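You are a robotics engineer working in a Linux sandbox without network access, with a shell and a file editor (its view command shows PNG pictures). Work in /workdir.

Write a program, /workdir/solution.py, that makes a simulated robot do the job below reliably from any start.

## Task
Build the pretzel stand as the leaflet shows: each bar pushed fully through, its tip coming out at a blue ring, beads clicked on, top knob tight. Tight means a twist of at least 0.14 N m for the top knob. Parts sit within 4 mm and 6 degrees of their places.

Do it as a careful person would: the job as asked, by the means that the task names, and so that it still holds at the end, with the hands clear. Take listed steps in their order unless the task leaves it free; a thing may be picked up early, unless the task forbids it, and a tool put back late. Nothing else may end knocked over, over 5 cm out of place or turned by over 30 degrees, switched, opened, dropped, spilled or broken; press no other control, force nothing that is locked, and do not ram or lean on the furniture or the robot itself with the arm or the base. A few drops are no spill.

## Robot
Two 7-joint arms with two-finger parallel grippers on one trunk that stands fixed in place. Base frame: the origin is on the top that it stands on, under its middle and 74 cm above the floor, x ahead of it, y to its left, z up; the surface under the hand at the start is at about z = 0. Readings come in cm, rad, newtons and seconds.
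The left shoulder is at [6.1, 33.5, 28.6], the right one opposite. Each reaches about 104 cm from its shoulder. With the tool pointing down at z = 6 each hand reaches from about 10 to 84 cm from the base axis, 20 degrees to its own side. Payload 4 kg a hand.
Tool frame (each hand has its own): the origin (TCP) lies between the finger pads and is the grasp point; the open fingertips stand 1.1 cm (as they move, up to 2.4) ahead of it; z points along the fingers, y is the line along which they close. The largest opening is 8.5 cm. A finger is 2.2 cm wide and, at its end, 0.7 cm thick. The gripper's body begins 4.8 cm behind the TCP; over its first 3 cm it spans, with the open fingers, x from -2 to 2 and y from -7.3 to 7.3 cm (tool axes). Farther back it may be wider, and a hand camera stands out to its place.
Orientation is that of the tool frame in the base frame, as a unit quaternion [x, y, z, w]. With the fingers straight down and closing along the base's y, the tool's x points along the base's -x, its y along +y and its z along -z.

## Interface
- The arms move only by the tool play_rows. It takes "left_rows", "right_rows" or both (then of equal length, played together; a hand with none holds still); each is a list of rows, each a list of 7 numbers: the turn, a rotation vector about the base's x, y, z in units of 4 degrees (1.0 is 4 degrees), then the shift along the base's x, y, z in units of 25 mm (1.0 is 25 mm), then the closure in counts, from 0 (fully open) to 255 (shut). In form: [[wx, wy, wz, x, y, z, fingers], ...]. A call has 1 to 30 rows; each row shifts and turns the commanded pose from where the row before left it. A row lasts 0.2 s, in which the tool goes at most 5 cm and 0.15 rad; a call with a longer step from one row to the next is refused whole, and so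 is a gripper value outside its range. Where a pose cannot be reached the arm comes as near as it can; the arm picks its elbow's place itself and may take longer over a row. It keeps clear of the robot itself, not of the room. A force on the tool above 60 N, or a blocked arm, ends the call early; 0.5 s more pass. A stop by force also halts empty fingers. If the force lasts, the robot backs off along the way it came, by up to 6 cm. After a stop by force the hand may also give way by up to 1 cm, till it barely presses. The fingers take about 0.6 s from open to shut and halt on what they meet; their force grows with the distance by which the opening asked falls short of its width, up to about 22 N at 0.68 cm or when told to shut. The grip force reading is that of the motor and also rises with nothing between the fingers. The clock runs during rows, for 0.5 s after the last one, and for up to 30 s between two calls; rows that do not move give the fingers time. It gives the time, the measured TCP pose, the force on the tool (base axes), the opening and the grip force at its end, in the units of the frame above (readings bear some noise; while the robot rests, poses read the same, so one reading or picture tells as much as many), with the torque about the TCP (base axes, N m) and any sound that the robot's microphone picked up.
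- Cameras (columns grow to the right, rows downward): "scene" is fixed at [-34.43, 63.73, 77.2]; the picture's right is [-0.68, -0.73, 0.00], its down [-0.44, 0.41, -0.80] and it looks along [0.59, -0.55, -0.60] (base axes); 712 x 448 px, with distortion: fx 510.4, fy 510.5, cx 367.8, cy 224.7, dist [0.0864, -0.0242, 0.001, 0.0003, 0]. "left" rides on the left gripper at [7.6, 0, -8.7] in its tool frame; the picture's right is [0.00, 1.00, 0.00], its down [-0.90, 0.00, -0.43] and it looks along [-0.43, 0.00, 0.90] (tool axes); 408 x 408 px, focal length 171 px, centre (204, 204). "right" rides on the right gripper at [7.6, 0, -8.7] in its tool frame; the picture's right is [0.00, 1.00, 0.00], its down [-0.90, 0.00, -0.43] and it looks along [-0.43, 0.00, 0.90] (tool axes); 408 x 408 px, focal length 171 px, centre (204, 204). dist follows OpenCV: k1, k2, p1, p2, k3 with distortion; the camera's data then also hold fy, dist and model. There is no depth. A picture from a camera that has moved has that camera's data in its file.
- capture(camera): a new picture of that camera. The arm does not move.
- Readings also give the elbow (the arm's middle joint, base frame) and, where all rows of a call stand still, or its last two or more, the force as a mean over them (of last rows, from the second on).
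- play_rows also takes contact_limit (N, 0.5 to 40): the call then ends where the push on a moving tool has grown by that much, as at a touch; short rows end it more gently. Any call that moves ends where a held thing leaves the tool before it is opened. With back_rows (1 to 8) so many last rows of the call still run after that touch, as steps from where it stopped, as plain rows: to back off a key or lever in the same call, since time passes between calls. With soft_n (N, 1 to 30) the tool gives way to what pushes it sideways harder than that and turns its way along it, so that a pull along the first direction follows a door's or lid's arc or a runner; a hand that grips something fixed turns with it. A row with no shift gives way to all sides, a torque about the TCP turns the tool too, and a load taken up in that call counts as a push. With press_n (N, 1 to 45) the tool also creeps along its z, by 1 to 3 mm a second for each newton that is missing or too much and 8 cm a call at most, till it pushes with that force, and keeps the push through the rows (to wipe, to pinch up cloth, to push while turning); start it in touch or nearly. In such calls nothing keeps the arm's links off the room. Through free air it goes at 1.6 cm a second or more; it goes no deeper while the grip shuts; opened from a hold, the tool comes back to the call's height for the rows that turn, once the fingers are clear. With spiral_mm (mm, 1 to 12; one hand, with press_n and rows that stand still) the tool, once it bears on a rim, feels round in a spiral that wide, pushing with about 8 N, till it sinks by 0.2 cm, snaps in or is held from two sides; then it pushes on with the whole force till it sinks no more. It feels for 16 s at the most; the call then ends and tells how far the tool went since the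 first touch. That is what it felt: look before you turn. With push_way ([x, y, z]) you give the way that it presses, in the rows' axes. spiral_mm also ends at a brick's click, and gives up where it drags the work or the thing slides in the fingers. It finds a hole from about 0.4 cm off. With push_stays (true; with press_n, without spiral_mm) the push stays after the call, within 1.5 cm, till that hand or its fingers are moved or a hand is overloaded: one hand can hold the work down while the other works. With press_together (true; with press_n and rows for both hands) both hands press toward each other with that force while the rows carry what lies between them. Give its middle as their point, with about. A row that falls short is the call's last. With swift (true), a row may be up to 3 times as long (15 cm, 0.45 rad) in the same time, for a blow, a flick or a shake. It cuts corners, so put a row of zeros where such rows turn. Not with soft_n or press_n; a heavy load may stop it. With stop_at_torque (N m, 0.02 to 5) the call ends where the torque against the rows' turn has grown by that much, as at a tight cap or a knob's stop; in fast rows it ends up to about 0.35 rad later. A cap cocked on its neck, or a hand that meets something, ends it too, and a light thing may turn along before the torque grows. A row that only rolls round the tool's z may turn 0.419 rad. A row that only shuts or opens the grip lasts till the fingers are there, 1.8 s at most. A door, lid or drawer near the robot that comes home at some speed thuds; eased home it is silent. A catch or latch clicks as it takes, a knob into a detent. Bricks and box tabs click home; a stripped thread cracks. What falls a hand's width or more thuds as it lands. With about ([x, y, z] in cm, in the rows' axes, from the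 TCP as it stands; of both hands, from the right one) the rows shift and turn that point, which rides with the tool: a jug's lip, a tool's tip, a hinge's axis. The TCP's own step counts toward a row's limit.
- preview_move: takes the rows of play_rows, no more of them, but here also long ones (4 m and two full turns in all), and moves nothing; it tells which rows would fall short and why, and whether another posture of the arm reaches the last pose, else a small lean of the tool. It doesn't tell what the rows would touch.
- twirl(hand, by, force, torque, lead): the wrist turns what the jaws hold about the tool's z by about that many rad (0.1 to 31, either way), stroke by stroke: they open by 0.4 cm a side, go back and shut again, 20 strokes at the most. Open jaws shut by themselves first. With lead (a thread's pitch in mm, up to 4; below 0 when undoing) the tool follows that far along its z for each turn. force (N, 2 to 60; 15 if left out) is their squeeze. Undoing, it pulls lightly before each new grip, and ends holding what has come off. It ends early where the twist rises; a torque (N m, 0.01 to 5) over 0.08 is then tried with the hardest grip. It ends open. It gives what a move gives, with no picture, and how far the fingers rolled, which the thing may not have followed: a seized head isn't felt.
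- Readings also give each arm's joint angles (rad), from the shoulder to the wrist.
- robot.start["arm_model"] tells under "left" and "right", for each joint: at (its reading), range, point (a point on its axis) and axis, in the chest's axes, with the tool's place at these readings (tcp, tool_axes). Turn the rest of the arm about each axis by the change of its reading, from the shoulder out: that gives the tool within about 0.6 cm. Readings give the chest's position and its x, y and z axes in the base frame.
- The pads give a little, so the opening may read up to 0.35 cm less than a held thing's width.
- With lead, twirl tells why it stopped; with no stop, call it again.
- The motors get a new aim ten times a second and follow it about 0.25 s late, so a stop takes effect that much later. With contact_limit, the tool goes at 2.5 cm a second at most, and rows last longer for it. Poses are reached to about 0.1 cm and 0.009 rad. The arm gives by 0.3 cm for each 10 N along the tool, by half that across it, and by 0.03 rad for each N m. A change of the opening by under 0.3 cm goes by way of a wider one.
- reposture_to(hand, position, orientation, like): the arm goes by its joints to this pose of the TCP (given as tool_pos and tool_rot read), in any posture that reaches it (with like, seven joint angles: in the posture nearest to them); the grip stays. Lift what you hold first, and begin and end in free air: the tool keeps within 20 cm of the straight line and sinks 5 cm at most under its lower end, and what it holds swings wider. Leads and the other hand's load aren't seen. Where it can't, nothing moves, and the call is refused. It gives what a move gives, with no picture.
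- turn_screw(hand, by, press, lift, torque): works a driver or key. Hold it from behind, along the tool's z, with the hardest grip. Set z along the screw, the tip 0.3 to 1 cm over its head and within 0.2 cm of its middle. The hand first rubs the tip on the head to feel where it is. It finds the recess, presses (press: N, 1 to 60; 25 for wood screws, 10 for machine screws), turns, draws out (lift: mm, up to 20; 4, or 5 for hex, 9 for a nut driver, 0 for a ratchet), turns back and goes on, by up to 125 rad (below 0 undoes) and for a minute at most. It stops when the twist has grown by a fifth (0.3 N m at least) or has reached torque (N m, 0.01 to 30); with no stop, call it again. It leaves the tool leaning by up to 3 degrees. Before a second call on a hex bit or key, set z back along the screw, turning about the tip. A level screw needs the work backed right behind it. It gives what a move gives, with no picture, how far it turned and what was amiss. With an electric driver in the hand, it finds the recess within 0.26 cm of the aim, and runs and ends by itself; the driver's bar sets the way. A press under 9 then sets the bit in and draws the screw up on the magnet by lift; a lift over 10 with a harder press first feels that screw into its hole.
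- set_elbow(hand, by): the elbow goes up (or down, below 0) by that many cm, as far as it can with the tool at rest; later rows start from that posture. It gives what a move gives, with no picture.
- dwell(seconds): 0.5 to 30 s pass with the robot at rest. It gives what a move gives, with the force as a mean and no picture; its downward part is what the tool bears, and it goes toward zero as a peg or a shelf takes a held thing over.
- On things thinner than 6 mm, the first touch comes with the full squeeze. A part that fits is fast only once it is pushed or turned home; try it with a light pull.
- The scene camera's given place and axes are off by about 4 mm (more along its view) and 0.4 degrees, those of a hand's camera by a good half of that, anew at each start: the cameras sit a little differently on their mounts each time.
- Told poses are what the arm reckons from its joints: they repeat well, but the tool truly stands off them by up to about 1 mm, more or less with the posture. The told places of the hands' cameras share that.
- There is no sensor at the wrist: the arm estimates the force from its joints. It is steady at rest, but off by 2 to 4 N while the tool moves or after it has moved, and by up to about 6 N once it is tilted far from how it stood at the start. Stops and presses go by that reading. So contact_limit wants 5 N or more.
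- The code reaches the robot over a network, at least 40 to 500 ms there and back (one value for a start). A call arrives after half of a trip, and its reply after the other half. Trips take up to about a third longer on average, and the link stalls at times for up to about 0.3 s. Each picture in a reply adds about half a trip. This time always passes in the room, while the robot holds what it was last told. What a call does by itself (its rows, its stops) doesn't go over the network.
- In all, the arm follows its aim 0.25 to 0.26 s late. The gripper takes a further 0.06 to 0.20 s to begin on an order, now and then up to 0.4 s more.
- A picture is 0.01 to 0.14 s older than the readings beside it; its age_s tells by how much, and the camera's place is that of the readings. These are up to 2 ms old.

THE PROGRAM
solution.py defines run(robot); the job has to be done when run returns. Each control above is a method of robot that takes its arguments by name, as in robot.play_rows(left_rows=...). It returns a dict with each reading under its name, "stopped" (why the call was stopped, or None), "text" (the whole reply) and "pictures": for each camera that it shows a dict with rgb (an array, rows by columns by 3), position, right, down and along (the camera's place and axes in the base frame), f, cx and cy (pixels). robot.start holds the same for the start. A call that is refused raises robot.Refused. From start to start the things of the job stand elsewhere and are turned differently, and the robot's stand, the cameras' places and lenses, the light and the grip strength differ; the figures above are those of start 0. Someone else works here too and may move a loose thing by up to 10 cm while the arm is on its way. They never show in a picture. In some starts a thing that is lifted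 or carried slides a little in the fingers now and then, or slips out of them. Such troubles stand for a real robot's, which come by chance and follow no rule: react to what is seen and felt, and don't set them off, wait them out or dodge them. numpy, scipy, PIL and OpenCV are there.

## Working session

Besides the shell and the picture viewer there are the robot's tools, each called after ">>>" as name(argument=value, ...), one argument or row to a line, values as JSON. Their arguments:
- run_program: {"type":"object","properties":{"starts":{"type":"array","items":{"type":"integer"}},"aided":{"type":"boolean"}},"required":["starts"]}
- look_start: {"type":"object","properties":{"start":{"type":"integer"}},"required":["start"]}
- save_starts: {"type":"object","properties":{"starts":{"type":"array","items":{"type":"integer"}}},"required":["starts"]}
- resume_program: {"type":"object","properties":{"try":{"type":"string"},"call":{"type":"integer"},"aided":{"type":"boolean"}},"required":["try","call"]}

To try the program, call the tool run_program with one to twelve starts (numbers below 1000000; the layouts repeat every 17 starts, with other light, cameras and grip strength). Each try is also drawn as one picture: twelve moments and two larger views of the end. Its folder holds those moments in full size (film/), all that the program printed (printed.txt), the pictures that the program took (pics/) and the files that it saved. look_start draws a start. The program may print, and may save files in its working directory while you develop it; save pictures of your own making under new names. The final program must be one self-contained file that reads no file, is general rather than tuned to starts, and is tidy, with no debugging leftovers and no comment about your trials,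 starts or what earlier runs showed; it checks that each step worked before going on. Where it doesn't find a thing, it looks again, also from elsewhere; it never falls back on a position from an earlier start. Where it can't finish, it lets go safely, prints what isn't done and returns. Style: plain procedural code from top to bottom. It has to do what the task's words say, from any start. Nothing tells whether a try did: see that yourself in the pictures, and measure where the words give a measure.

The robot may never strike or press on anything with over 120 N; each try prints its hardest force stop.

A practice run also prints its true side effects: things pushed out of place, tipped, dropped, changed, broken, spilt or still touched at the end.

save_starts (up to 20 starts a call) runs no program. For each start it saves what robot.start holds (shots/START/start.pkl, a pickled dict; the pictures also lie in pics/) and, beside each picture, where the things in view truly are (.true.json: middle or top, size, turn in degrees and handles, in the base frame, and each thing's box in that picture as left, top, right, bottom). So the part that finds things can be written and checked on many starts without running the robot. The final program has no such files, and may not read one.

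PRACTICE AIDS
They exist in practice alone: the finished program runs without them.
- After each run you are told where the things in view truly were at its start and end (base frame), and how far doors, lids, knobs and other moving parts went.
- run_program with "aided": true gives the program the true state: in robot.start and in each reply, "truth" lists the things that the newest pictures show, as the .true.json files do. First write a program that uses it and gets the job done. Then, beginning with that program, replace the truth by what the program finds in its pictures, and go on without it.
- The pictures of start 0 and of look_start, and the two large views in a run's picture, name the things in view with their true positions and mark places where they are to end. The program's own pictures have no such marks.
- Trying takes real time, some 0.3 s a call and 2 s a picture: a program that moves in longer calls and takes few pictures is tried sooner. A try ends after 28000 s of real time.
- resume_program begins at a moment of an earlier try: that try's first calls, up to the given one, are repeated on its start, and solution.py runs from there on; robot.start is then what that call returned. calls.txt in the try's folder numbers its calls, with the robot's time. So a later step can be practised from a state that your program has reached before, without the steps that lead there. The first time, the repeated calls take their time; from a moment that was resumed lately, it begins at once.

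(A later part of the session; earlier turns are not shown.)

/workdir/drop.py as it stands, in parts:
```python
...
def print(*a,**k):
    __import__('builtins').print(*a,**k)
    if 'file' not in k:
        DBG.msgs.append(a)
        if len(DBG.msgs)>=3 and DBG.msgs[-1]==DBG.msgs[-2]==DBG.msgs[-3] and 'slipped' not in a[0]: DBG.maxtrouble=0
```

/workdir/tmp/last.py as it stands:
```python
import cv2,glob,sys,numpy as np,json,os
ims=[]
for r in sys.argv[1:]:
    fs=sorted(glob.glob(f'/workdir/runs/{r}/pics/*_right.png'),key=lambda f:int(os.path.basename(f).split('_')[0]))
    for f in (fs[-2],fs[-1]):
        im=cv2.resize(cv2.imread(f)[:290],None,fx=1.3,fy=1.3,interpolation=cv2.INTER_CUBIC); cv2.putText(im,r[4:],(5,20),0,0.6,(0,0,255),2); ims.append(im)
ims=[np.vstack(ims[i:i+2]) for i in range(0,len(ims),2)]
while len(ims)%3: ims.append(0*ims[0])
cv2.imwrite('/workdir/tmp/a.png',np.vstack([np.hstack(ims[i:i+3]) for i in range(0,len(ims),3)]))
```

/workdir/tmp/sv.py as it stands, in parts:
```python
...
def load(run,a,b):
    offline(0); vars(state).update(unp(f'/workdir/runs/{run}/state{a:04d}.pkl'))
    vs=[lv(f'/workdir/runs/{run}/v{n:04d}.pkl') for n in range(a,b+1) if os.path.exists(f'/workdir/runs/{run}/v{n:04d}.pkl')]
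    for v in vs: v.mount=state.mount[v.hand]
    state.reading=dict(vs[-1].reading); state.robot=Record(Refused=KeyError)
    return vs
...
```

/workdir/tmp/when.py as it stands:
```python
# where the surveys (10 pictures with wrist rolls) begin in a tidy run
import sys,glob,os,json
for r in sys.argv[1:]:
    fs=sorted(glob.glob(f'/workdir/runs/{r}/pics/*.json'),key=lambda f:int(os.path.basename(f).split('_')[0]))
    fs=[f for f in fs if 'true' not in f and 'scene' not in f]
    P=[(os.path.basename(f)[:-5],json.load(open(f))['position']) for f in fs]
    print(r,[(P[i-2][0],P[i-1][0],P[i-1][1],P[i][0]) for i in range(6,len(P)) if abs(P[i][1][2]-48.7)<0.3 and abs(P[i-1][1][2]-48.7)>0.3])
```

View /workdir/tmp/b.png

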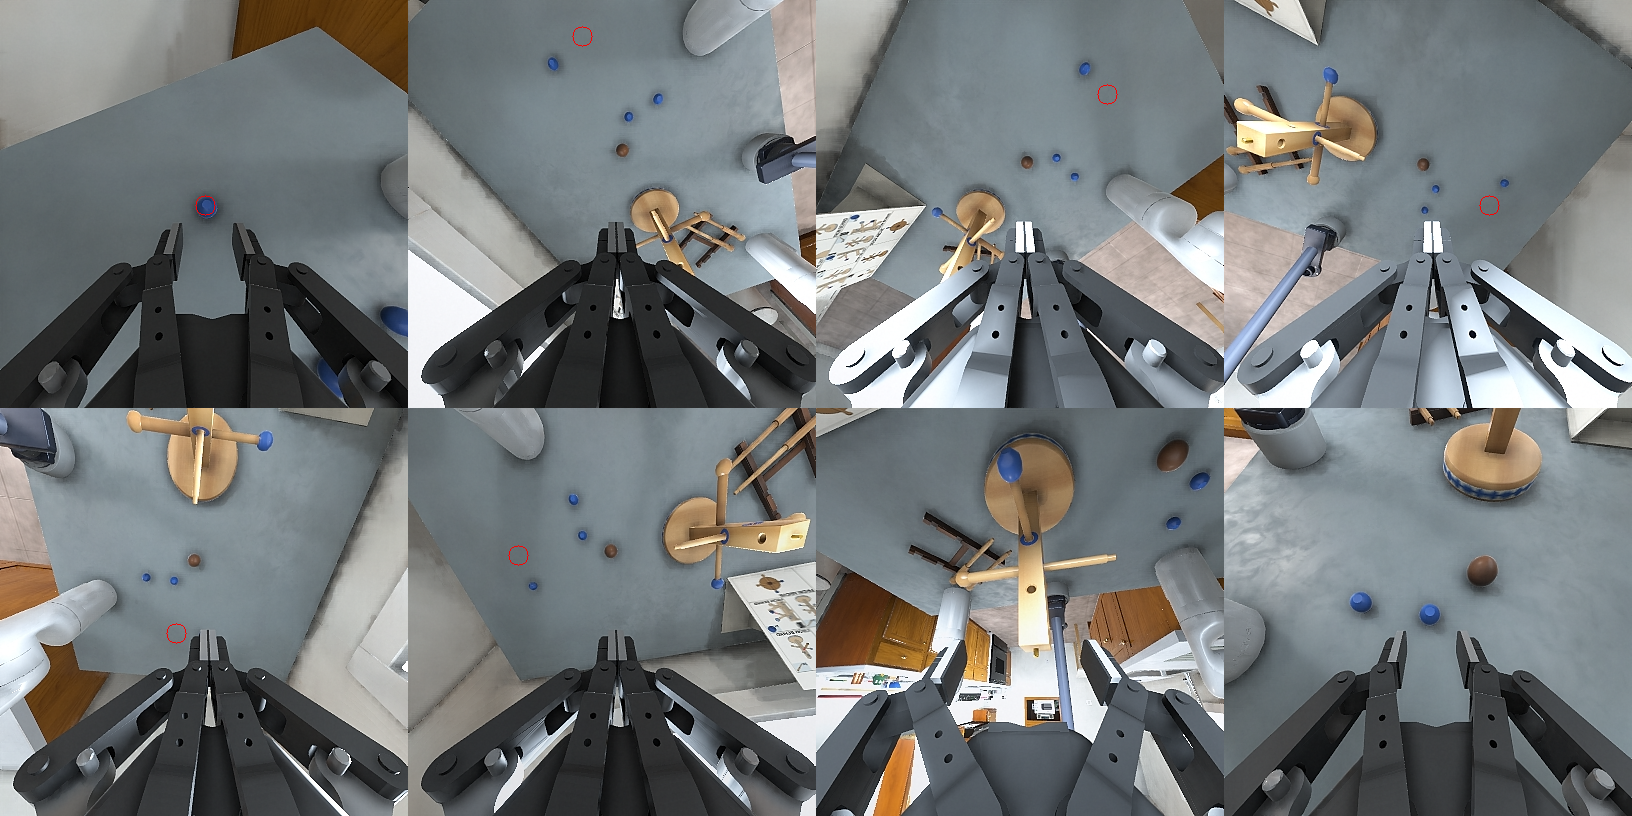

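>>> run_program(
  starts=[119,120,121,122,123,124],
)

```text
start 119: the program ran to its end; ended at 1379 s after 624 calls; force stops 0; side effects: none; picture: runs/041_start119/film.png
truly, at the start (base frame, cm): round foot middle [17.7, -1.7, 1.5], turned -162.0 degrees; square post middle [47.1, -15.6, 1.5], turned -71.0 degrees; hanging bar middle [20.7, 25.3, 2.0], turned -177.0 degrees; hanging bar middle [25.7, 25.5, 2.0], turned 3.0 degrees; hanging bar middle [30.9, 25.8, 2.0], turned 3.0 degrees; hanging bar middle [36.1, 26.0, 2.0], turned 3.0 degrees; end bead middle [31.1, -10.7, 1.1], turned 108.0 degrees; end bead middle [20.5, -30.7, 1.1], turned 48.0 degrees; end bead middle [12.7, -24.9, 1.1], turned 81.0 degrees; end bead middle [14.6, -34.6, 1.1], turned -177.0 degrees; top knob middle [35.6, -31.7, 1.8], turned -75.0 degrees; leaflet middle [56.2, 36.7, 13.3], turned -91.0 degrees; bar rest middle [28.4, 26.1, 1.0], turned -87.0 degrees
truly, at the end (base frame, cm): round foot middle [36.7, 1.1, 1.5], turned 175.0 degrees; square post middle [36.7, 1.1, 14.9], turned 175.0 degrees; hanging bar middle [36.8, 1.7, 25.5], turned -5.0 degrees; hanging bar middle [36.2, 1.2, 21.5], turned 85.0 degrees; hanging bar middle [36.7, 0.5, 17.5], turned 175.0 degrees; hanging bar middle [37.3, 1.1, 13.5], turned -95.0 degrees; end bead middle [26.7, 2.0, 13.5], turned -95.0 degrees; end bead middle [37.6, 11.1, 17.5], turned -5.0 degrees; end bead middle [46.8, 0.2, 21.5], turned 85.0 degrees; top knob middle [36.7, 1.1, 29.8], turned -139.0 degrees; leaflet middle [56.2, 36.7, 13.3], turned -91.0 degrees; bar rest middle [28.3, 26.1, 1.0], turned -87.0 degrees
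The pretzel stand is built.

start 120: the program ran to its end; ended at 1599 s after 669 calls; force stops 0; side effects: none; picture: runs/041_start120/film.png
truly, at the start (base frame, cm): round foot middle [24.3, -12.0, 1.5], turned -58.0 degrees; square post middle [43.0, -15.0, 1.5], turned -106.0 degrees; hanging bar middle [14.9, 27.7, 2.0], turned 174.0 degrees; hanging bar middle [19.9, 27.1, 2.0], turned -6.0 degrees; hanging bar middle [25.1, 26.6, 2.0], turned -6.0 degrees; hanging bar middle [30.3, 26.1, 2.0], turned -6.0 degrees; end bead middle [20.8, -37.2, 1.1], turned 89.0 degrees; end bead middle [34.7, -32.6, 1.1], turned 81.0 degrees; end bead middle [19.0, -48.6, 1.1], turned 61.0 degrees; end bead middle [43.8, -54.1, 1.1], turned -66.0 degrees; top knob middle [29.6, -29.4, 1.8], turned 84.0 degrees; leaflet middle [56.3, 24.6, 13.3], turned -84.0 degrees
truly, at the end (base frame, cm): round foot middle [34.8, 0.7, 1.5], turned -4.0 degrees; square post middle [34.8, 0.7, 14.9], turned 178.0 degrees; hanging bar middle [34.8, 1.3, 25.5], turned -3.0 degrees; hanging bar middle [34.2, 0.7, 21.5], turned -92.0 degrees; hanging bar middle [34.7, 0.0, 17.5], turned 177.0 degrees; hanging bar middle [35.4, 0.7, 13.5], turned -93.0 degrees; end bead middle [44.8, 0.3, 21.5], turned -92.0 degrees; end bead middle [35.1, 10.6, 17.5], turned -2.0 degrees; end bead middle [34.4, -9.3, 25.5], turned 178.0 degrees; end bead middle [24.8, 1.1, 13.5], turned -92.0 degrees; top knob middle [34.8, 0.7, 29.8], turned -140.0 degrees; bar rest middle [22.6, 27.3, 1.0], turned -96.0 degrees; leaflet middle [56.3, 24.6, 13.3], turned -84.0 degrees
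Trouble: the knob is not where it was expected.
Trouble: the knob slipped in the right hand.
The pretzel stand is built.

start 121: the program ran to its end; ended at 2322 s after 1155 calls; force stops 0; side effects: none; picture: runs/041_start121/film.png
truly, at the start (base frame, cm): round foot middle [20.3, 14.4, 1.5], turned 0.0 degrees; square post middle [42.9, 2.6, 1.5], turned -110.0 degrees; hanging bar middle [18.4, 37.1, 2.0], turned 174.0 degrees; hanging bar middle [23.4, 36.6, 2.0], turned -6.0 degrees; hanging bar middle [28.6, 36.0, 2.0], turned -6.0 degrees; hanging bar middle [33.7, 35.4, 2.0], turned -6.0 degrees; end bead middle [14.5, -5.7, 1.1], turned -14.0 degrees; end bead middle [21.5, -18.4, 1.1], turned 100.0 degrees; end bead middle [32.6, -17.5, 1.1], turned -66.0 degrees; end bead middle [16.4, -22.2, 1.1], turned 153.0 degrees; top knob middle [29.1, -6.5, 1.8], turned 60.0 degrees; leaflet middle [59.2, 48.2, 13.3], turned -83.0 degrees; bar rest middle [26.1, 36.7, 1.0], turned -96.0 degrees
truly, at the end (base frame, cm): round foot middle [36.6, 3.2, 1.5], turned 82.0 degrees; square post middle [36.7, 3.2, 14.9], turned 173.0 degrees; hanging bar middle [36.7, 4.0, 25.5], turned -157.0 degrees; hanging bar middle [36.0, 3.3, 21.5], turned 83.0 degrees; hanging bar middle [36.6, 2.6, 17.5], turned 173.0 degrees; hanging bar middle [37.2, 3.1, 13.5], turned 85.0 degrees; end bead middle [46.6, 2.1, 21.5], turned -97.0 degrees; end bead middle [26.7, 4.3, 13.5], turned 84.0 degrees; end bead middle [37.7, 13.1, 17.5], turned -6.0 degrees; top knob middle [36.7, 3.2, 29.8], turned 105.0 degrees; bar rest middle [26.2, 36.7, 1.0], turned -96.0 degrees; leaflet middle [59.2, 48.2, 13.3], turned -83.0 degrees
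Trouble: the bead slipped in the right hand.
Trouble: the bead did not go onto the bar.
Trouble: the bead slipped in the right hand.
Trouble: the bead slipped in the right hand.
Trouble: the bead is not where it was expected.
The pretzel stand is built.

start 122: the program ran to its end; ended at 1433 s after 624 calls; force stops 0; side effects: none; picture: runs/041_start122/film.png
truly, at the start (base frame, cm): round foot middle [16.1, -7.3, 1.5], turned 166.0 degrees; square post middle [43.5, -17.0, 1.5], turned -79.0 degrees; hanging bar middle [26.1, 24.9, 2.0], turned -172.0 degrees; hanging bar middle [31.1, 25.5, 2.0], turned 7.0 degrees; hanging bar middle [36.2, 26.2, 2.0], turned 7.0 degrees; hanging bar middle [41.4, 26.9, 2.0], turned 7.0 degrees; end bead middle [35.3, -12.6, 1.1], turned -44.0 degrees; end bead middle [33.1, -34.2, 1.1], turned -35.0 degrees; end bead middle [18.1, -30.4, 1.1], turned 19.0 degrees; end bead middle [38.3, -40.8, 1.1], turned 19.0 degrees; top knob middle [32.6, -23.8, 1.8], turned -135.0 degrees; leaflet middle [60.1, 33.0, 13.3], turned -94.0 degrees; bar rest middle [33.7, 26.3, 1.0], turned -83.0 degrees
truly, at the end (base frame, cm): round foot middle [37.5, -1.6, 1.5], turned 178.0 degrees; square post middle [37.5, -1.6, 14.9], turned 179.0 degrees; hanging bar middle [37.5, -1.0, 25.5], turned -3.0 degrees; hanging bar middle [36.8, -1.5, 21.5], turned 82.0 degrees; hanging bar middle [37.5, -2.1, 17.5], turned 179.0 degrees; hanging bar middle [38.2, -1.6, 13.5], turned -91.0 degrees; end bead middle [37.7, 8.5, 17.5], turned 179.0 degrees; end bead middle [47.4, -1.6, 21.6], turned 90.0 degrees; end bead middle [27.6, -1.4, 13.5], turned -91.0 degrees; top knob middle [37.5, -1.6, 29.8], turned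 -96.0 degrees; bar rest middle [33.6, 26.3, 1.0], turned -83.0 degrees; leaflet middle [60.1, 33.0, 13.3], turned -94.0 degrees
The pretzel stand is built.

start 123: the program ran to its end; ended at 1500 s after 704 calls; force stops 0; side effects: none; picture: runs/041_start123/film.png
truly, at the start (base frame, cm): round foot middle [15.4, -18.3, 1.5], turned 178.0 degrees; square post middle [45.1, -30.6, 1.5], turned -102.0 degrees; hanging bar middle [21.3, 25.1, 2.0], turned -169.0 degrees; hanging bar middle [26.3, 26.0, 2.0], turned 11.0 degrees; hanging bar middle [31.4, 27.0, 2.0], turned 11.0 degrees; hanging bar middle [36.5, 28.0, 2.0], turned 11.0 degrees; end bead middle [30.0, -38.6, 1.1], turned 154.0 degrees; end bead middle [21.4, -37.6, 1.1], turned -159.0 degrees; end bead middle [31.9, -31.4, 1.1], turned -86.0 degrees; end bead middle [35.4, -48.4, 1.1], turned -169.0 degrees; top knob middle [30.7, -24.2, 1.8], turned 179.0 degrees; bar rest middle [28.8, 27.0, 1.0], turned -79.0 degrees; leaflet middle [56.9, 29.8, 13.3], turned -89.0 degrees
truly, at the end (base frame, cm): round foot middle [32.9, 0.4, 1.5], turned 176.0 degrees; square post middle [32.9, 0.4, 14.9], turned 176.0 degrees; hanging bar middle [32.9, 0.9, 25.5], turned -4.0 degrees; hanging bar middle [32.2, 0.4, 21.5], turned 86.0 degrees; hanging bar middle [32.8, -0.2, 17.5], turned 176.0 degrees; hanging bar middle [33.4, 0.3, 13.5], turned -94.0 degrees; end bead middle [33.5, 10.4, 17.5], turned -4.0 degrees; end bead middle [42.8, -0.3, 21.5], turned -94.0 degrees; end bead middle [22.9, 1.0, 13.5], turned 86.0 degrees; end bead middle [32.2, -9.7, 25.5], turned 176.0 degrees; top knob middle [32.9, 0.4, 29.8], turned 176.0 degrees; bar rest middle [28.7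, 27.0, 1.0], turned -79.0 degrees; leaflet middle [56.9, 29.8, 13.3], turned -89.0 degrees
Trouble: the bead is not where it was expected.
The pretzel stand is built.

start 124: the program ran to its end; ended at 1379 s after 666 calls; force stops 0; side effects: none; picture: runs/041_start124/film.png
truly, at the start (base frame, cm): round foot middle [22.4, -11.7, 1.5], turned 149.0 degrees; square post middle [46.0, -24.0, 1.5], turned -96.0 degrees; hanging bar middle [20.0, 29.3, 2.0], turned 148.0 degrees; hanging bar middle [24.3, 26.6, 2.0], turned -32.0 degrees; hanging bar middle [28.7, 23.9, 2.0], turned -32.0 degrees; hanging bar middle [33.1, 21.1, 2.0], turned -32.0 degrees; end bead middle [22.4, -26.7, 1.1], turned -87.0 degrees; end bead middle [24.3, -31.8, 1.1], turned 175.0 degrees; end bead middle [34.2, -44.0, 1.1], turned -102.0 degrees; end bead middle [28.2, -39.0, 1.1], turned 149.0 degrees; top knob middle [38.2, -22.7, 1.8], turned -75.0 degrees; bar rest middle [26.8, 25.6, 1.0], turned -122.0 degrees; leaflet middle [57.6, 28.2, 13.3], turned -85.0 degrees
truly, at the end (base frame, cm): round foot middle [34.7, 1.0, 1.5], turned 86.0 degrees; square post middle [34.7, 1.0, 14.9], turned 178.0 degrees; hanging bar middle [34.8, 1.6, 25.5], turned -180.0 degrees; hanging bar middle [34.2, 1.0, 21.5], turned 87.0 degrees; hanging bar middle [34.7, 0.4, 17.5], turned 178.0 degrees; hanging bar middle [35.3, 1.0, 13.5], turned -94.0 degrees; end bead middle [34.3, -9.0, 25.6], turned -3.0 degrees; end bead middle [44.8, 0.6, 21.5], turned -92.0 degrees; end bead middle [24.7, 1.3, 13.5], turned -92.0 degrees; end bead middle [35.2, 11.0, 17.5], turned -2.0 degrees; top knob middle [34.7, 1.0, 29.8], turned -109.0 degrees; bar rest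 middle [26.7, 25.6, 1.0], turned -122.0 degrees; leaflet middle [57.6, 28.2, 13.3], turned -85.0 degrees
Trouble: the post slipped in the right hand.
The pretzel stand is built.
```

```bash
cd /workdir && python3 tmp/last.py 041_start119 041_start121 041_start122; python3 tmp/when.py 041_start121 041_start120 041_start123
```

```text
041_start121 [('315_right', '321_right', [21.87, -16.83, 20.18], '330_left'), ('713_right', '724_right', [31.85, -23.07, 19.16], '731_left'), ('795_right', '803_right', [30.81, -21.99, 20.15], '810_left'), ('881_right', '886_right', [47.68, -25.56, 9.52], '894_left'), ('962_right', '965_right', [32.61, -27.07, 14.11], '972_left')]
041_start120 [('584_right', '592_right', [28.11, -25.67, 17.39], '599_left')]
041_start123 [('177_left', '202_right', [40.09, -44.56, 18.4], '209_left')]
```

View /workdir/tmp/a.png

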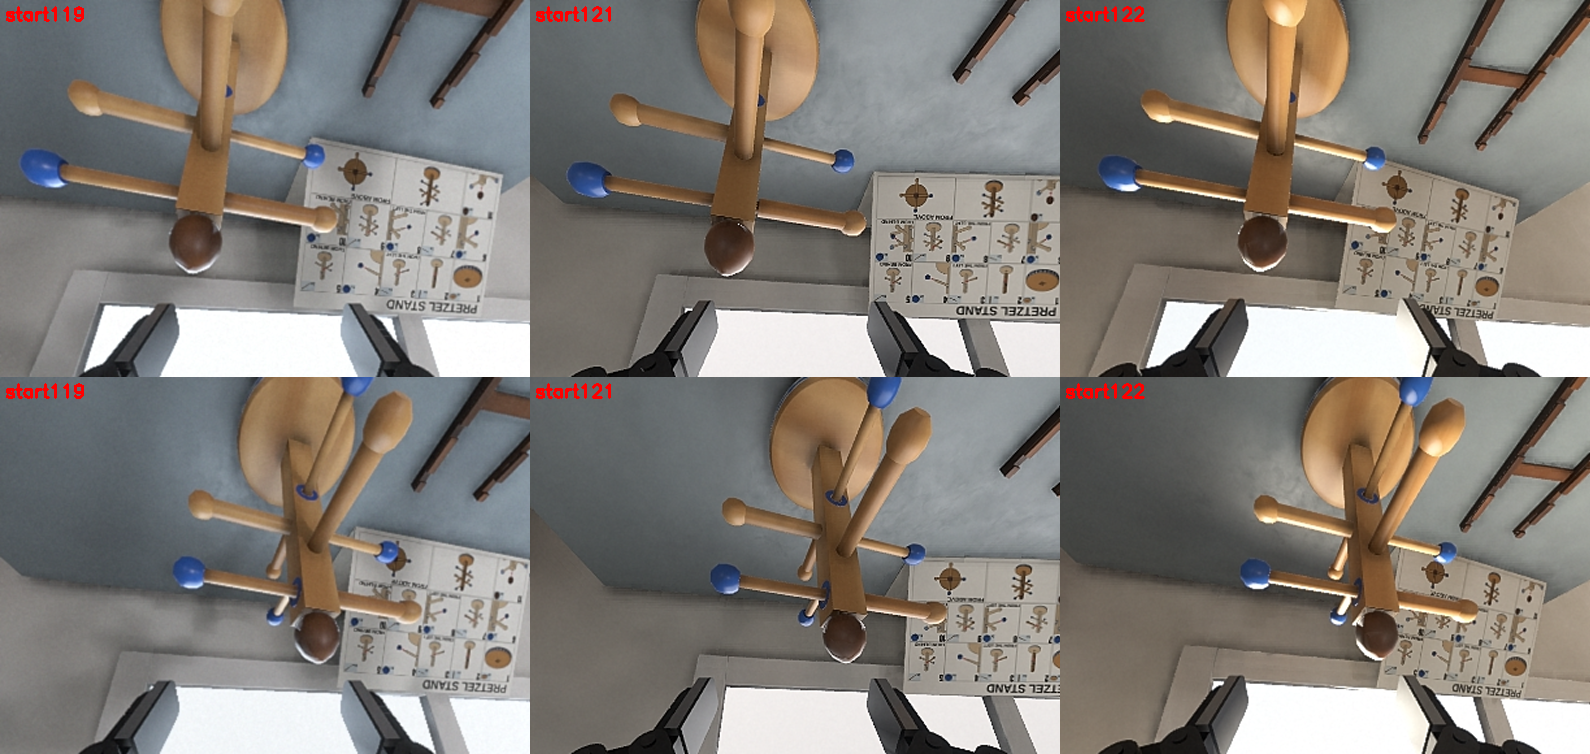

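```bash
cd /workdir && python3 - <<'E'
import cv2,numpy as np,glob,json,os
r='runs/041_start121/pics/'
fs=sorted(glob.glob(r+'*_right.png'),key=lambda f:int(os.path.basename(f).split('_')[0]))
fs=[f for f in fs if 590<int(os.path.basename(f).split('_')[0])<730]
print([os.path.basename(f)[:3] for f in fs])
ims=[]
for f in fs[-20:]:
    im=cv2.resize(cv2.imread(f)[40:300,74:334],None,fx=1.2,fy=1.2,interpolation=cv2.INTER_CUBIC); cv2.putText(im,os.path.basename(f)[:3],(5,20),0,0.6,(0,0,255),2); ims.append(im)
while len(ims)%5: ims.append(0*ims[0])
cv2.imwrite('tmp/b.png',np.vstack([np.hstack(ims[i:i+5]) for i in range(0,len(ims),5)]))
E
```

```text
['598', '600', '606', '644', '649', '656', '658', '667', '669', '679', '681', '690', '692', '701', '703', '711', '713', '724']
```

View /workdir/tmp/b.png

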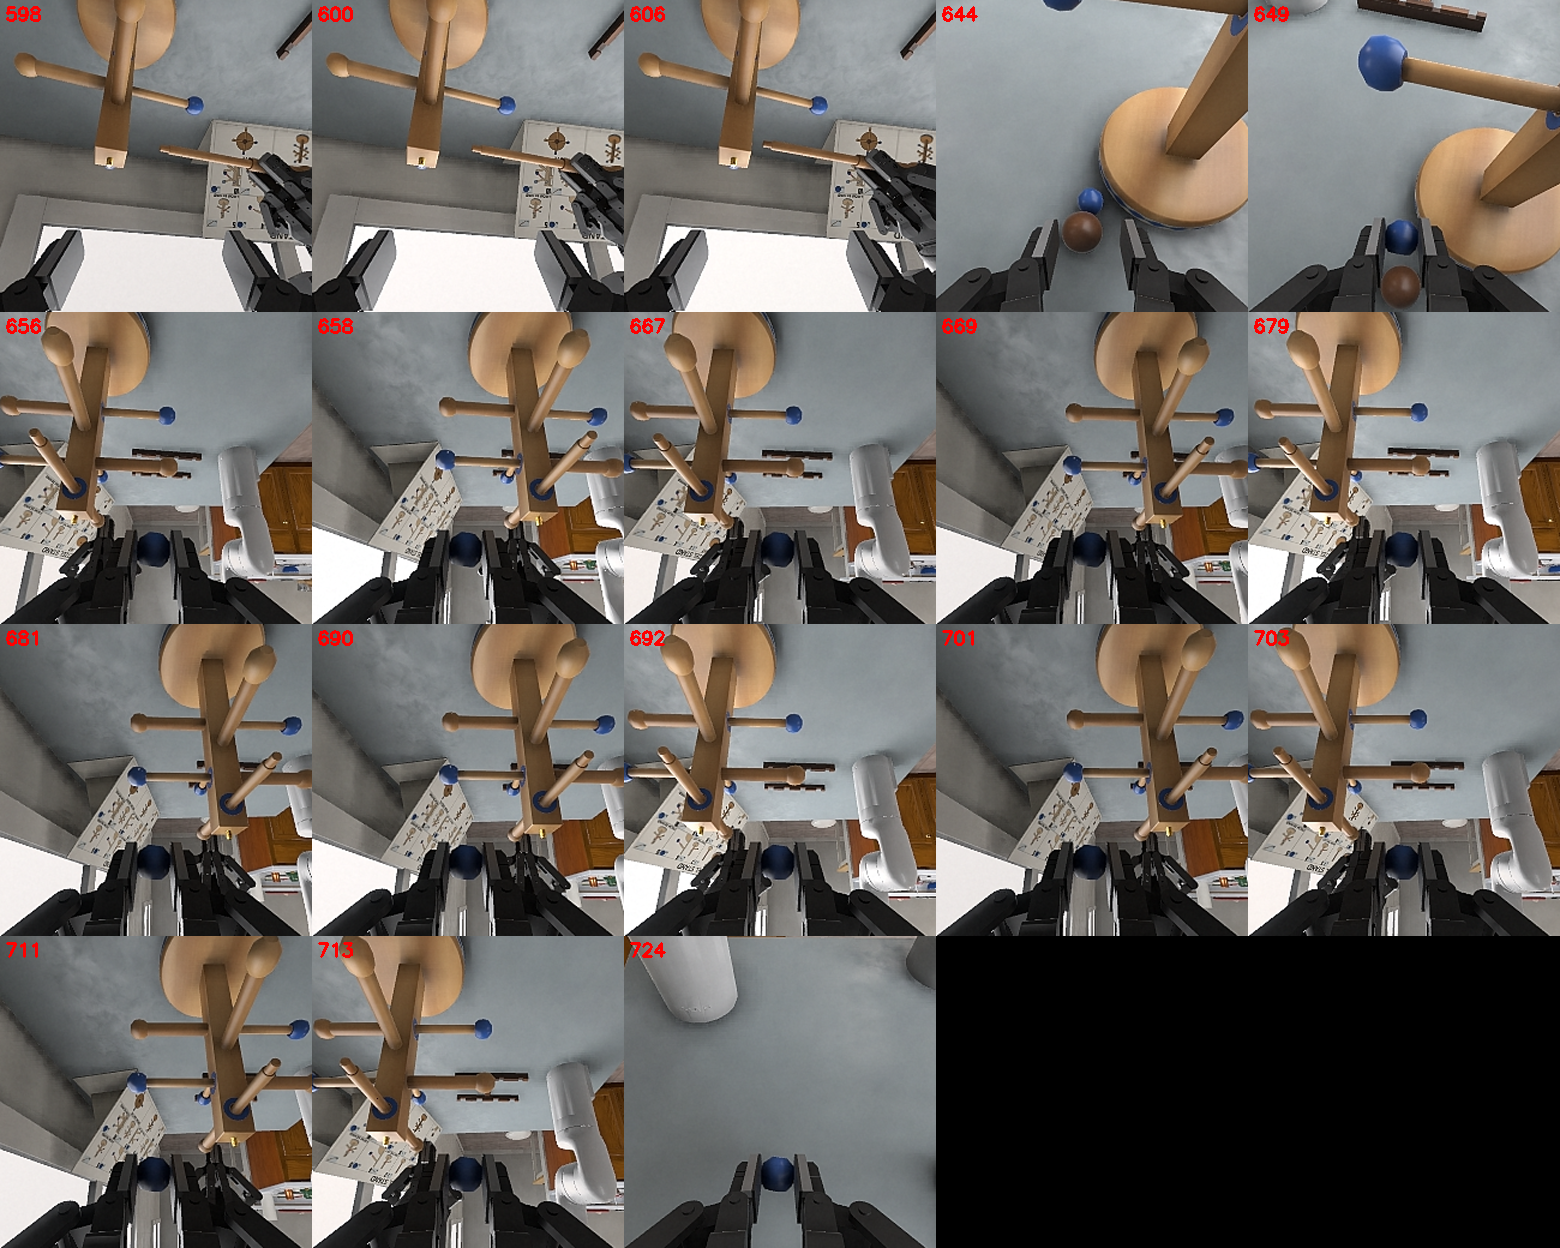

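>>> run_program(
  starts=[125,126,131,133,134,135],
)

```text
start 125: the program ran to its end; ended at 1832 s after 782 calls; force stops 0; side effects: none; picture: runs/042_start125/film.png
truly, at the start (base frame, cm): round foot middle [43.5, 20.1, 1.5], turned -163.0 degrees; square post middle [43.9, -9.2, 1.5], turned -99.0 degrees; hanging bar middle [18.1, 41.5, 2.0], turned -172.0 degrees; hanging bar middle [23.1, 42.2, 2.0], turned 8.0 degrees; hanging bar middle [28.2, 42.9, 2.0], turned 8.0 degrees; hanging bar middle [33.4, 43.7, 2.0], turned 8.0 degrees; end bead middle [31.6, -15.7, 1.1], turned -120.0 degrees; end bead middle [16.9, -18.3, 1.1], turned 23.0 degrees; end bead middle [19.7, -29.3, 1.1], turned -74.0 degrees; end bead middle [36.2, -22.6, 1.1], turned -142.0 degrees; top knob middle [33.2, -5.7, 1.8], turned -105.0 degrees; leaflet middle [61.0, 52.3, 13.3], turned -88.0 degrees; bar rest middle [25.7, 43.0, 1.0], turned -82.0 degrees
truly, at the end (base frame, cm): round foot middle [36.5, 4.6, 1.5], turned -92.0 degrees; square post middle [36.5, 4.6, 14.9], turned 179.0 degrees; hanging bar middle [36.0, 4.6, 21.5], turned -90.0 degrees; hanging bar middle [36.5, 5.4, 25.5], turned 179.0 degrees; hanging bar middle [36.5, 3.9, 17.5], turned 179.0 degrees; hanging bar middle [37.2, 4.6, 13.5], turned -91.0 degrees; end bead middle [36.6, 14.5, 17.5], turned -1.0 degrees; end bead middle [36.4, -5.3, 25.5], turned 179.0 degrees; end bead middle [46.6, 4.5, 21.5], turned 89.0 degrees; end bead middle [26.6, 4.8, 13.5], turned 89.0 degrees; top knob middle [36.5, 4.6, 29.8], turned -130.0 degrees; bar rest middle [25.6, 43.0, 1.0], turned -82.0 degrees
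Trouble: the knob is not where it was expected.
Trouble: the knob is not tight on the post.
Trouble: the knob is not where it was expected.
The pretzel stand is built.

start 126: the program ran to its end; ended at 1402 s after 681 calls; force stops 0; side effects: none; picture: runs/042_start126/film.png
truly, at the start (base frame, cm): round foot middle [17.5, -5.0, 1.5], turned 9.0 degrees; square post middle [47.4, -14.4, 1.5], turned -88.0 degrees; hanging bar middle [21.7, 31.0, 2.0], turned 150.0 degrees; hanging bar middle [26.1, 28.5, 2.0], turned -30.0 degrees; hanging bar middle [30.6, 25.9, 2.0], turned -30.0 degrees; hanging bar middle [35.1, 23.3, 2.0], turned -30.0 degrees; end bead middle [17.0, -31.0, 1.1], turned 11.0 degrees; end bead middle [27.2, -36.0, 1.1], turned -84.0 degrees; end bead middle [16.9, -40.2, 1.1], turned -150.0 degrees; end bead middle [31.3, -37.7, 1.1], turned -86.0 degrees; top knob middle [32.9, -30.0, 1.8], turned 49.0 degrees; leaflet middle [56.7, 29.9, 13.3], turned -98.0 degrees; bar rest middle [28.6, 27.5, 1.0], turned -120.0 degrees
truly, at the end (base frame, cm): round foot middle [35.1, -3.8, 1.5], turned -3.0 degrees; square post middle [35.1, -3.8, 14.9], turned 177.0 degrees; hanging bar middle [35.1, -3.2, 25.5], turned 178.0 degrees; hanging bar middle [34.5, -3.8, 21.5], turned 87.0 degrees; hanging bar middle [35.0, -4.4, 17.5], turned 177.0 degrees; hanging bar middle [35.7, -3.9, 13.5], turned -93.0 degrees; end bead middle [45.1, -4.4, 21.5], turned -93.0 degrees; end bead middle [35.6, 6.2, 17.5], turned 177.0 degrees; end bead middle [34.6, -13.8, 25.5], turned -3.0 degrees; end bead middle [25.1, -3.3, 13.5], turned -93.0 degrees; top knob middle [35.1, -3.8, 29.8], turned 86.0 degrees; bar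 rest middle [28.6, 27.6, 1.0], turned -120.0 degrees; leaflet middle [56.7, 29.9, 13.3], turned -98.0 degrees
The pretzel stand is built.

start 131: the program ran to its end; ended at 1290 s after 597 calls; force stops 0; side effects: none; picture: runs/042_start131/film.png
truly, at the start (base frame, cm): round foot middle [21.3, 15.9, 1.5], turned 77.0 degrees; square post middle [44.2, 2.6, 1.5], turned -79.0 degrees; hanging bar middle [24.2, 46.9, 2.0], turned 169.0 degrees; hanging bar middle [29.1, 46.0, 2.0], turned -11.0 degrees; hanging bar middle [34.2, 45.0, 2.0], turned -11.0 degrees; hanging bar middle [39.3, 44.0, 2.0], turned -11.0 degrees; end bead middle [19.8, -5.1, 1.1], turned -128.0 degrees; end bead middle [13.8, -5.4, 1.1], turned -99.0 degrees; end bead middle [6.2, -9.6, 1.1], turned 10.0 degrees; end bead middle [24.1, -21.5, 1.1], turned -155.0 degrees; top knob middle [26.4, -2.5, 1.8], turned 101.0 degrees; bar rest middle [31.8, 45.9, 1.0], turned -101.0 degrees; leaflet middle [57.3, 45.9, 13.3], turned -80.0 degrees
truly, at the end (base frame, cm): round foot middle [36.5, 2.9, 1.5], turned 85.0 degrees; square post middle [36.5, 2.9, 14.9], turned 175.0 degrees; hanging bar middle [36.6, 3.6, 25.5], turned 180.0 degrees; hanging bar middle [35.9, 3.0, 21.5], turned 85.0 degrees; hanging bar middle [36.5, 2.4, 17.5], turned 175.0 degrees; hanging bar middle [37.1, 2.9, 13.5], turned -95.0 degrees; end bead middle [37.4, 12.9, 17.5], turned 175.0 degrees; end bead middle [46.4, 2.1, 21.5], turned 85.0 degrees; end bead middle [35.8, -7.0, 25.6], turned 174.0 degrees; end bead middle [26.5, 3.8, 13.5], turned 85.0 degrees; top knob middle [36.5, 2.9, 29.8], turned 157.0 degrees; bar rest middle [31.7, 45.9, 1.0], turned -101.0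 degrees; leaflet middle [57.3, 45.9, 13.3], turned -80.0 degrees
The pretzel stand is built.

start 133: the program ran to its end; ended at 1552 s after 667 calls; force stops 0; side effects: none; picture: runs/042_start133/film.png
truly, at the start (base frame, cm): round foot middle [26.0, 22.8, 1.5], turned -180.0 degrees; square post middle [44.1, 2.6, 1.5], turned -101.0 degrees; hanging bar middle [25.2, 44.8, 2.0], turned -167.0 degrees; hanging bar middle [30.1, 46.0, 2.0], turned 13.0 degrees; hanging bar middle [35.2, 47.2, 2.0], turned 13.0 degrees; hanging bar middle [40.3, 48.4, 2.0], turned 13.0 degrees; end bead middle [16.1, 0.6, 1.1], turned -60.0 degrees; end bead middle [30.6, -4.0, 1.1], turned 66.0 degrees; end bead middle [12.7, -9.3, 1.1], turned -90.0 degrees; end bead middle [8.8, -11.5, 1.1], turned 92.0 degrees; top knob middle [31.1, -12.9, 1.8], turned -114.0 degrees; leaflet middle [58.0, 47.6, 13.3], turned -90.0 degrees; bar rest middle [32.7, 47.0, 1.0], turned -77.0 degrees
truly, at the end (base frame, cm): round foot middle [37.1, 2.6, 1.5], turned -93.0 degrees; square post middle [37.1, 2.6, 14.9], turned 177.0 degrees; hanging bar middle [37.1, 3.3, 25.5], turned -174.0 degrees; hanging bar middle [36.5, 2.6, 21.5], turned 87.0 degrees; hanging bar middle [37.1, 2.0, 17.5], turned -3.0 degrees; hanging bar middle [37.8, 2.6, 13.5], turned -94.0 degrees; end bead middle [37.6, 12.6, 17.5], turned 177.0 degrees; end bead middle [27.2, 3.1, 13.5], turned 88.0 degrees; end bead middle [47.1, 2.1, 21.5], turned 87.0 degrees; top knob middle [37.1, 2.6, 29.8], turned -98.0 degrees; bar rest middle [32.6, 47.1, 1.0], turned -77.0 degrees; leaflet middle [58.0, 47.6, 13.3], turned -90.0 degrees
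The pretzel stand is built.

start 134: the program ran to its end; ended at 1308 s after 603 calls; force stops 0; side effects: none; picture: runs/042_start134/film.png
truly, at the start (base frame, cm): round foot middle [24.1, -7.0, 1.5], turned -157.0 degrees; square post middle [42.0, -18.8, 1.5], turned -91.0 degrees; hanging bar middle [16.6, 28.2, 2.0], turned 162.0 degrees; hanging bar middle [21.4, 26.6, 2.0], turned -18.0 degrees; hanging bar middle [26.4, 25.1, 2.0], turned -18.0 degrees; hanging bar middle [31.3, 23.5, 2.0], turned -18.0 degrees; end bead middle [23.5, -21.2, 1.1], turned -114.0 degrees; end bead middle [15.9, -23.8, 1.1], turned -90.0 degrees; end bead middle [16.7, -34.8, 1.1], turned -113.0 degrees; end bead middle [26.0, -35.7, 1.1], turned -64.0 degrees; top knob middle [35.4, -25.7, 1.8], turned -93.0 degrees; leaflet middle [55.8, 40.9, 13.3], turned -95.0 degrees
truly, at the end (base frame, cm): round foot middle [36.5, 0.7, 1.5], turned -93.0 degrees; square post middle [36.5, 0.7, 14.9], turned 178.0 degrees; hanging bar middle [36.5, 1.4, 25.5], turned -178.0 degrees; hanging bar middle [35.8, 0.7, 21.5], turned 84.0 degrees; hanging bar middle [36.5, 0.1, 17.5], turned 178.0 degrees; hanging bar middle [37.1, 0.7, 13.5], turned -92.0 degrees; end bead middle [36.8, 10.7, 17.5], turned -2.0 degrees; end bead middle [36.1, -9.2, 25.5], turned -2.0 degrees; end bead middle [46.4, 0.6, 21.5], turned 89.0 degrees; end bead middle [26.5, 0.9, 13.5], turned -91.0 degrees; top knob middle [36.5, 0.7, 29.8], turned -55.0 degrees; leaflet middle [55.8, 40.9, 13.3], turned -95.0 degrees; bar rest middle [24.1, 26.3, 1.0], turned -108.0 degrees
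The pretzel stand is built.

start 135: the program ran to its end; ended at 1599 s after 753 calls; force stops 0; side effects: none; picture: runs/042_start135/film.png
truly, at the start (base frame, cm): round foot middle [23.3, -11.3, 1.5], turned 21.0 degrees; square post middle [49.1, -21.1, 1.5], turned -105.0 degrees; hanging bar middle [23.2, 28.9, 2.0], turned 170.0 degrees; hanging bar middle [28.2, 28.0, 2.0], turned -10.0 degrees; hanging bar middle [33.4, 27.2, 2.0], turned -10.0 degrees; hanging bar middle [38.5, 26.3, 2.0], turned -10.0 degrees; end bead middle [37.3, -19.0, 1.1], turned 40.0 degrees; end bead middle [13.6, -29.4, 1.1], turned 151.0 degrees; end bead middle [20.3, -31.1, 1.1], turned 82.0 degrees; end bead middle [32.5, -51.2, 1.1], turned 173.0 degrees; top knob middle [31.5, -29.3, 1.8], turned 130.0 degrees; bar rest middle [30.9, 28.0, 1.0], turned -100.0 degrees; leaflet middle [59.5, 32.7, 13.3], turned -91.0 degrees
truly, at the end (base frame, cm): round foot middle [35.4, 0.7, 1.5], turned 89.0 degrees; square post middle [35.4, 0.7, 14.9], turned -180.0 degrees; hanging bar middle [34.7, 0.7, 21.5], turned -87.0 degrees; hanging bar middle [35.4, 1.3, 25.5], turned -178.0 degrees; hanging bar middle [35.4, 0.1, 17.5], turned -180.0 degrees; hanging bar middle [36.0, 0.7, 13.5], turned -91.0 degrees; end bead middle [35.4, -9.3, 25.5], turned 1.0 degrees; end bead middle [45.3, 0.8, 21.5], turned -89.0 degrees; end bead middle [35.3, 10.7, 17.5], turned 1.0 degrees; end bead middle [25.4, 0.6, 13.5], turned 91.0 degrees; top knob middle [35.4, 0.7, 29.8], turned -169.0 degrees; bar rest middle [31.0, 28.0, 1.0], turned -100.0 degrees; leaflet middle [59.5, 32.7, 13.3], turned -91.0 degrees
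Trouble: the bead slipped in the right hand.
Trouble: the bead is not where it was expected.
The pretzel stand is built.
```

```bash
cd /workdir && python3 tmp/last.py 042_start133 042_start125 042_start135; python3 tmp/when.py 042_start125 042_start135; grep -n twirl runs/042_start125/calls.txt; for r in runs/04[012]_*; do echo $r $(grep -c twirl $r/calls.txt); done; python3 - <<'E'
import cv2,numpy as np,glob,json,os
r='runs/042_start125/pics/'
num=lambda f:int(os.path.basename(f).split('_')[0])
fs=sorted([f for f in glob.glob(r+'*.png') if 'scene' not in f],key=num)
fs=[f for f in fs if num(f)>480 and abs(json.load(open(f[:-4]+'.json'))['position'][2]-48.7)>0.3]
print([os.path.basename(f)[:5] for f in fs])
E
```

```text
042_start125 [('596_right', '604_right', [37.73, -9.67, 19.16], '609_left'), ('648_left', '649_right', [44.71, 4.51, 43.02], '658_left'), ('707_left', '708_right', [29.72, 5.87, 43.35], '716_left')]
042_start135 [('210_right', '216_right', [38.09, -20.62, 20.21], '224_left'), ('542_right', '546_right', [33.89, -24.35, 15.17], '551_left')]
586:586 1228.1 s twirl
643:643 1359.0 s twirl
737:737 1608.0 s twirl
738:738 1658.1 s twirl
739:739 1717.6 s twirl
740:740 1742.7 s twirl
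runs/040_start127 4
runs/040_start128 4
runs/040_start129 4
runs/040_start130 4
runs/040_start132 4
runs/041_start119 4
runs/041_start120 4
runs/041_start121 4
runs/041_start122 4
runs/041_start123 4
runs/041_start124 4
runs/042_start125 6
runs/042_start126 4
runs/042_start131 4
runs/042_start133 4
runs/042_start134 4
runs/042_start135 4
['482_r', '497_l', '505_l', '517_r', '518_l', '519_r', '521_l', '522_r', '536_l', '563_r', '572_r', '576_r', '578_r', '594_r', '596_r', '604_r', '634_l', '639_r', '640_l', '648_l', '649_r', '690_l', '698_r', '699_l', '707_l', '708_r', '753_r', '758_r', '762_r', '768_r', '776_r', '783_l', '790_r', '791_l', '796_r', '797_l', '808_l', '809_r', '817_r', '822_r', '827_r', '834_r', '840_r', '842_r', '844_r', '846_r']
```

View /workdir/tmp/a.png

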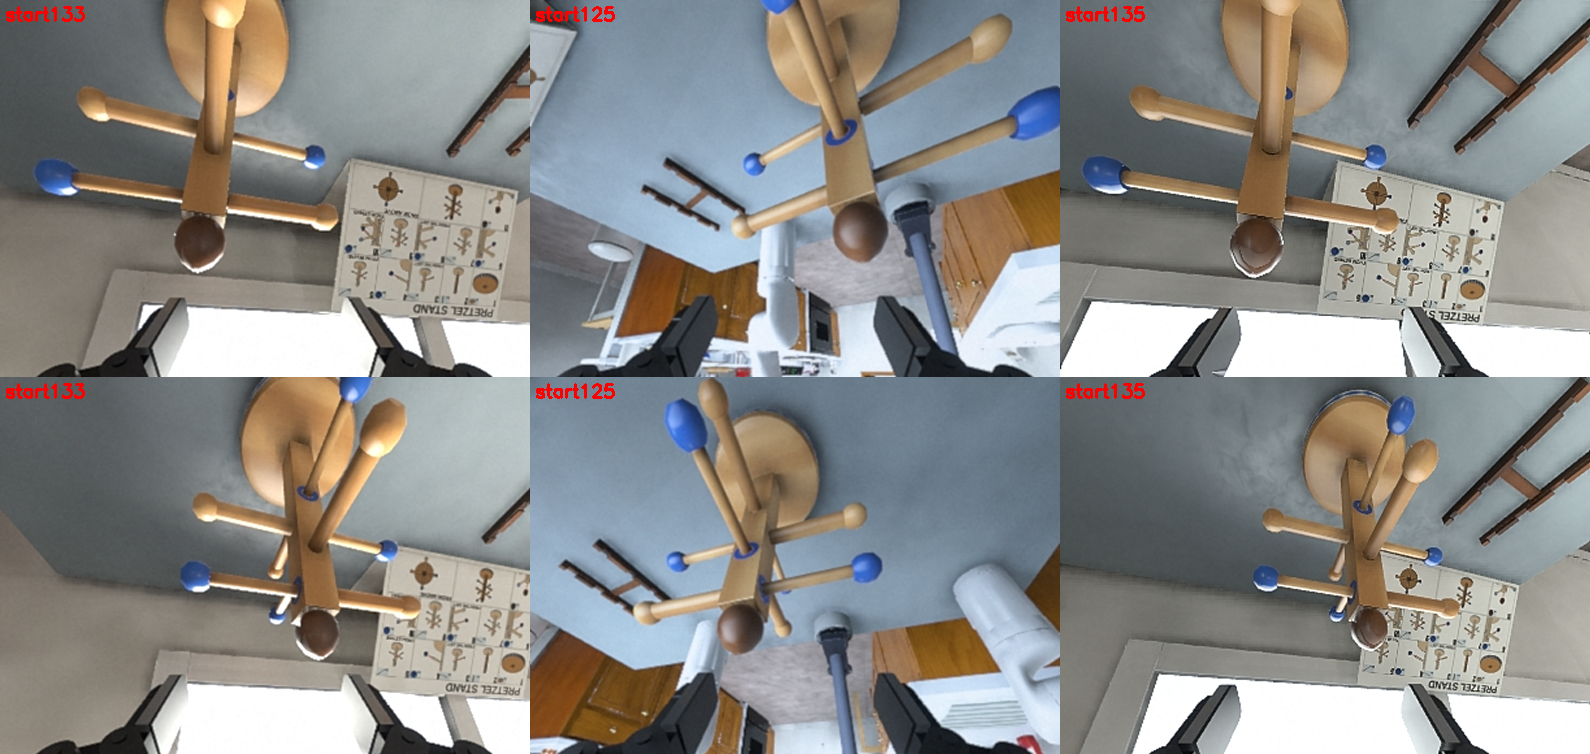

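```bash
cd /workdir && python3 - <<'E'
import cv2,numpy as np,glob,json,os
r='runs/042_start125/pics/'
ns=['604_right','639_right','640_left','648_left','649_right','698_right','699_left','707_left','708_right','753_right','776_right','790_right','797_left','808_left','809_right']
ims=[]
for n in ns:
    im=cv2.resize(cv2.imread(r+n+'.png')[40:300,74:334],None,fx=1.2,fy=1.2,interpolation=cv2.INTER_CUBIC); cv2.putText(im,n,(5,20),0,0.6,(0,0,255),2); ims.append(im)
cv2.imwrite('tmp/b.png',np.vstack([np.hstack(ims[i:i+5]) for i in range(0,len(ims),5)]))
E
sed -n '570,592p;634,648p' runs/042_start125/calls.txt
```

```text
570 1188.8 s capture
571 1198.0 s reposture_to
572 1199.2 s play_rows
573 1200.7 s play_rows
574 1204.4 s reposture_to
575 1204.8 s capture
576 1208.0 s play_rows
577 1210.6 s play_rows
578 1214.4 s reposture_to
579 1218.2 s reposture_to
580 1218.6 s capture
581 1219.2 s capture
582 1223.7 s play_rows
583 1224.8 s play_rows
584 1225.8 s play_rows
585 1226.9 s play_rows
586 1228.1 s twirl
587 1229.6 s play_rows
588 1232.9 s play_rows
589 1233.2 s capture
590 1233.8 s capture
591 1235.9 s play_rows
592 1239.1 s play_rows
634 1331.8 s reposture_to
635 1335.1 s reposture_to
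636 1337.0 s reposture_to
637 1337.4 s capture
638 1338.0 s capture
639 1342.5 s play_rows
640 1343.6 s play_rows
641 1344.6 s play_rows
642 1345.7 s play_rows
643 1359.0 s twirl
644 1360.3 s play_rows
645 1363.5 s play_rows
646 1363.9 s capture
647 1364.5 s capture
648 1366.7 s play_rows
```

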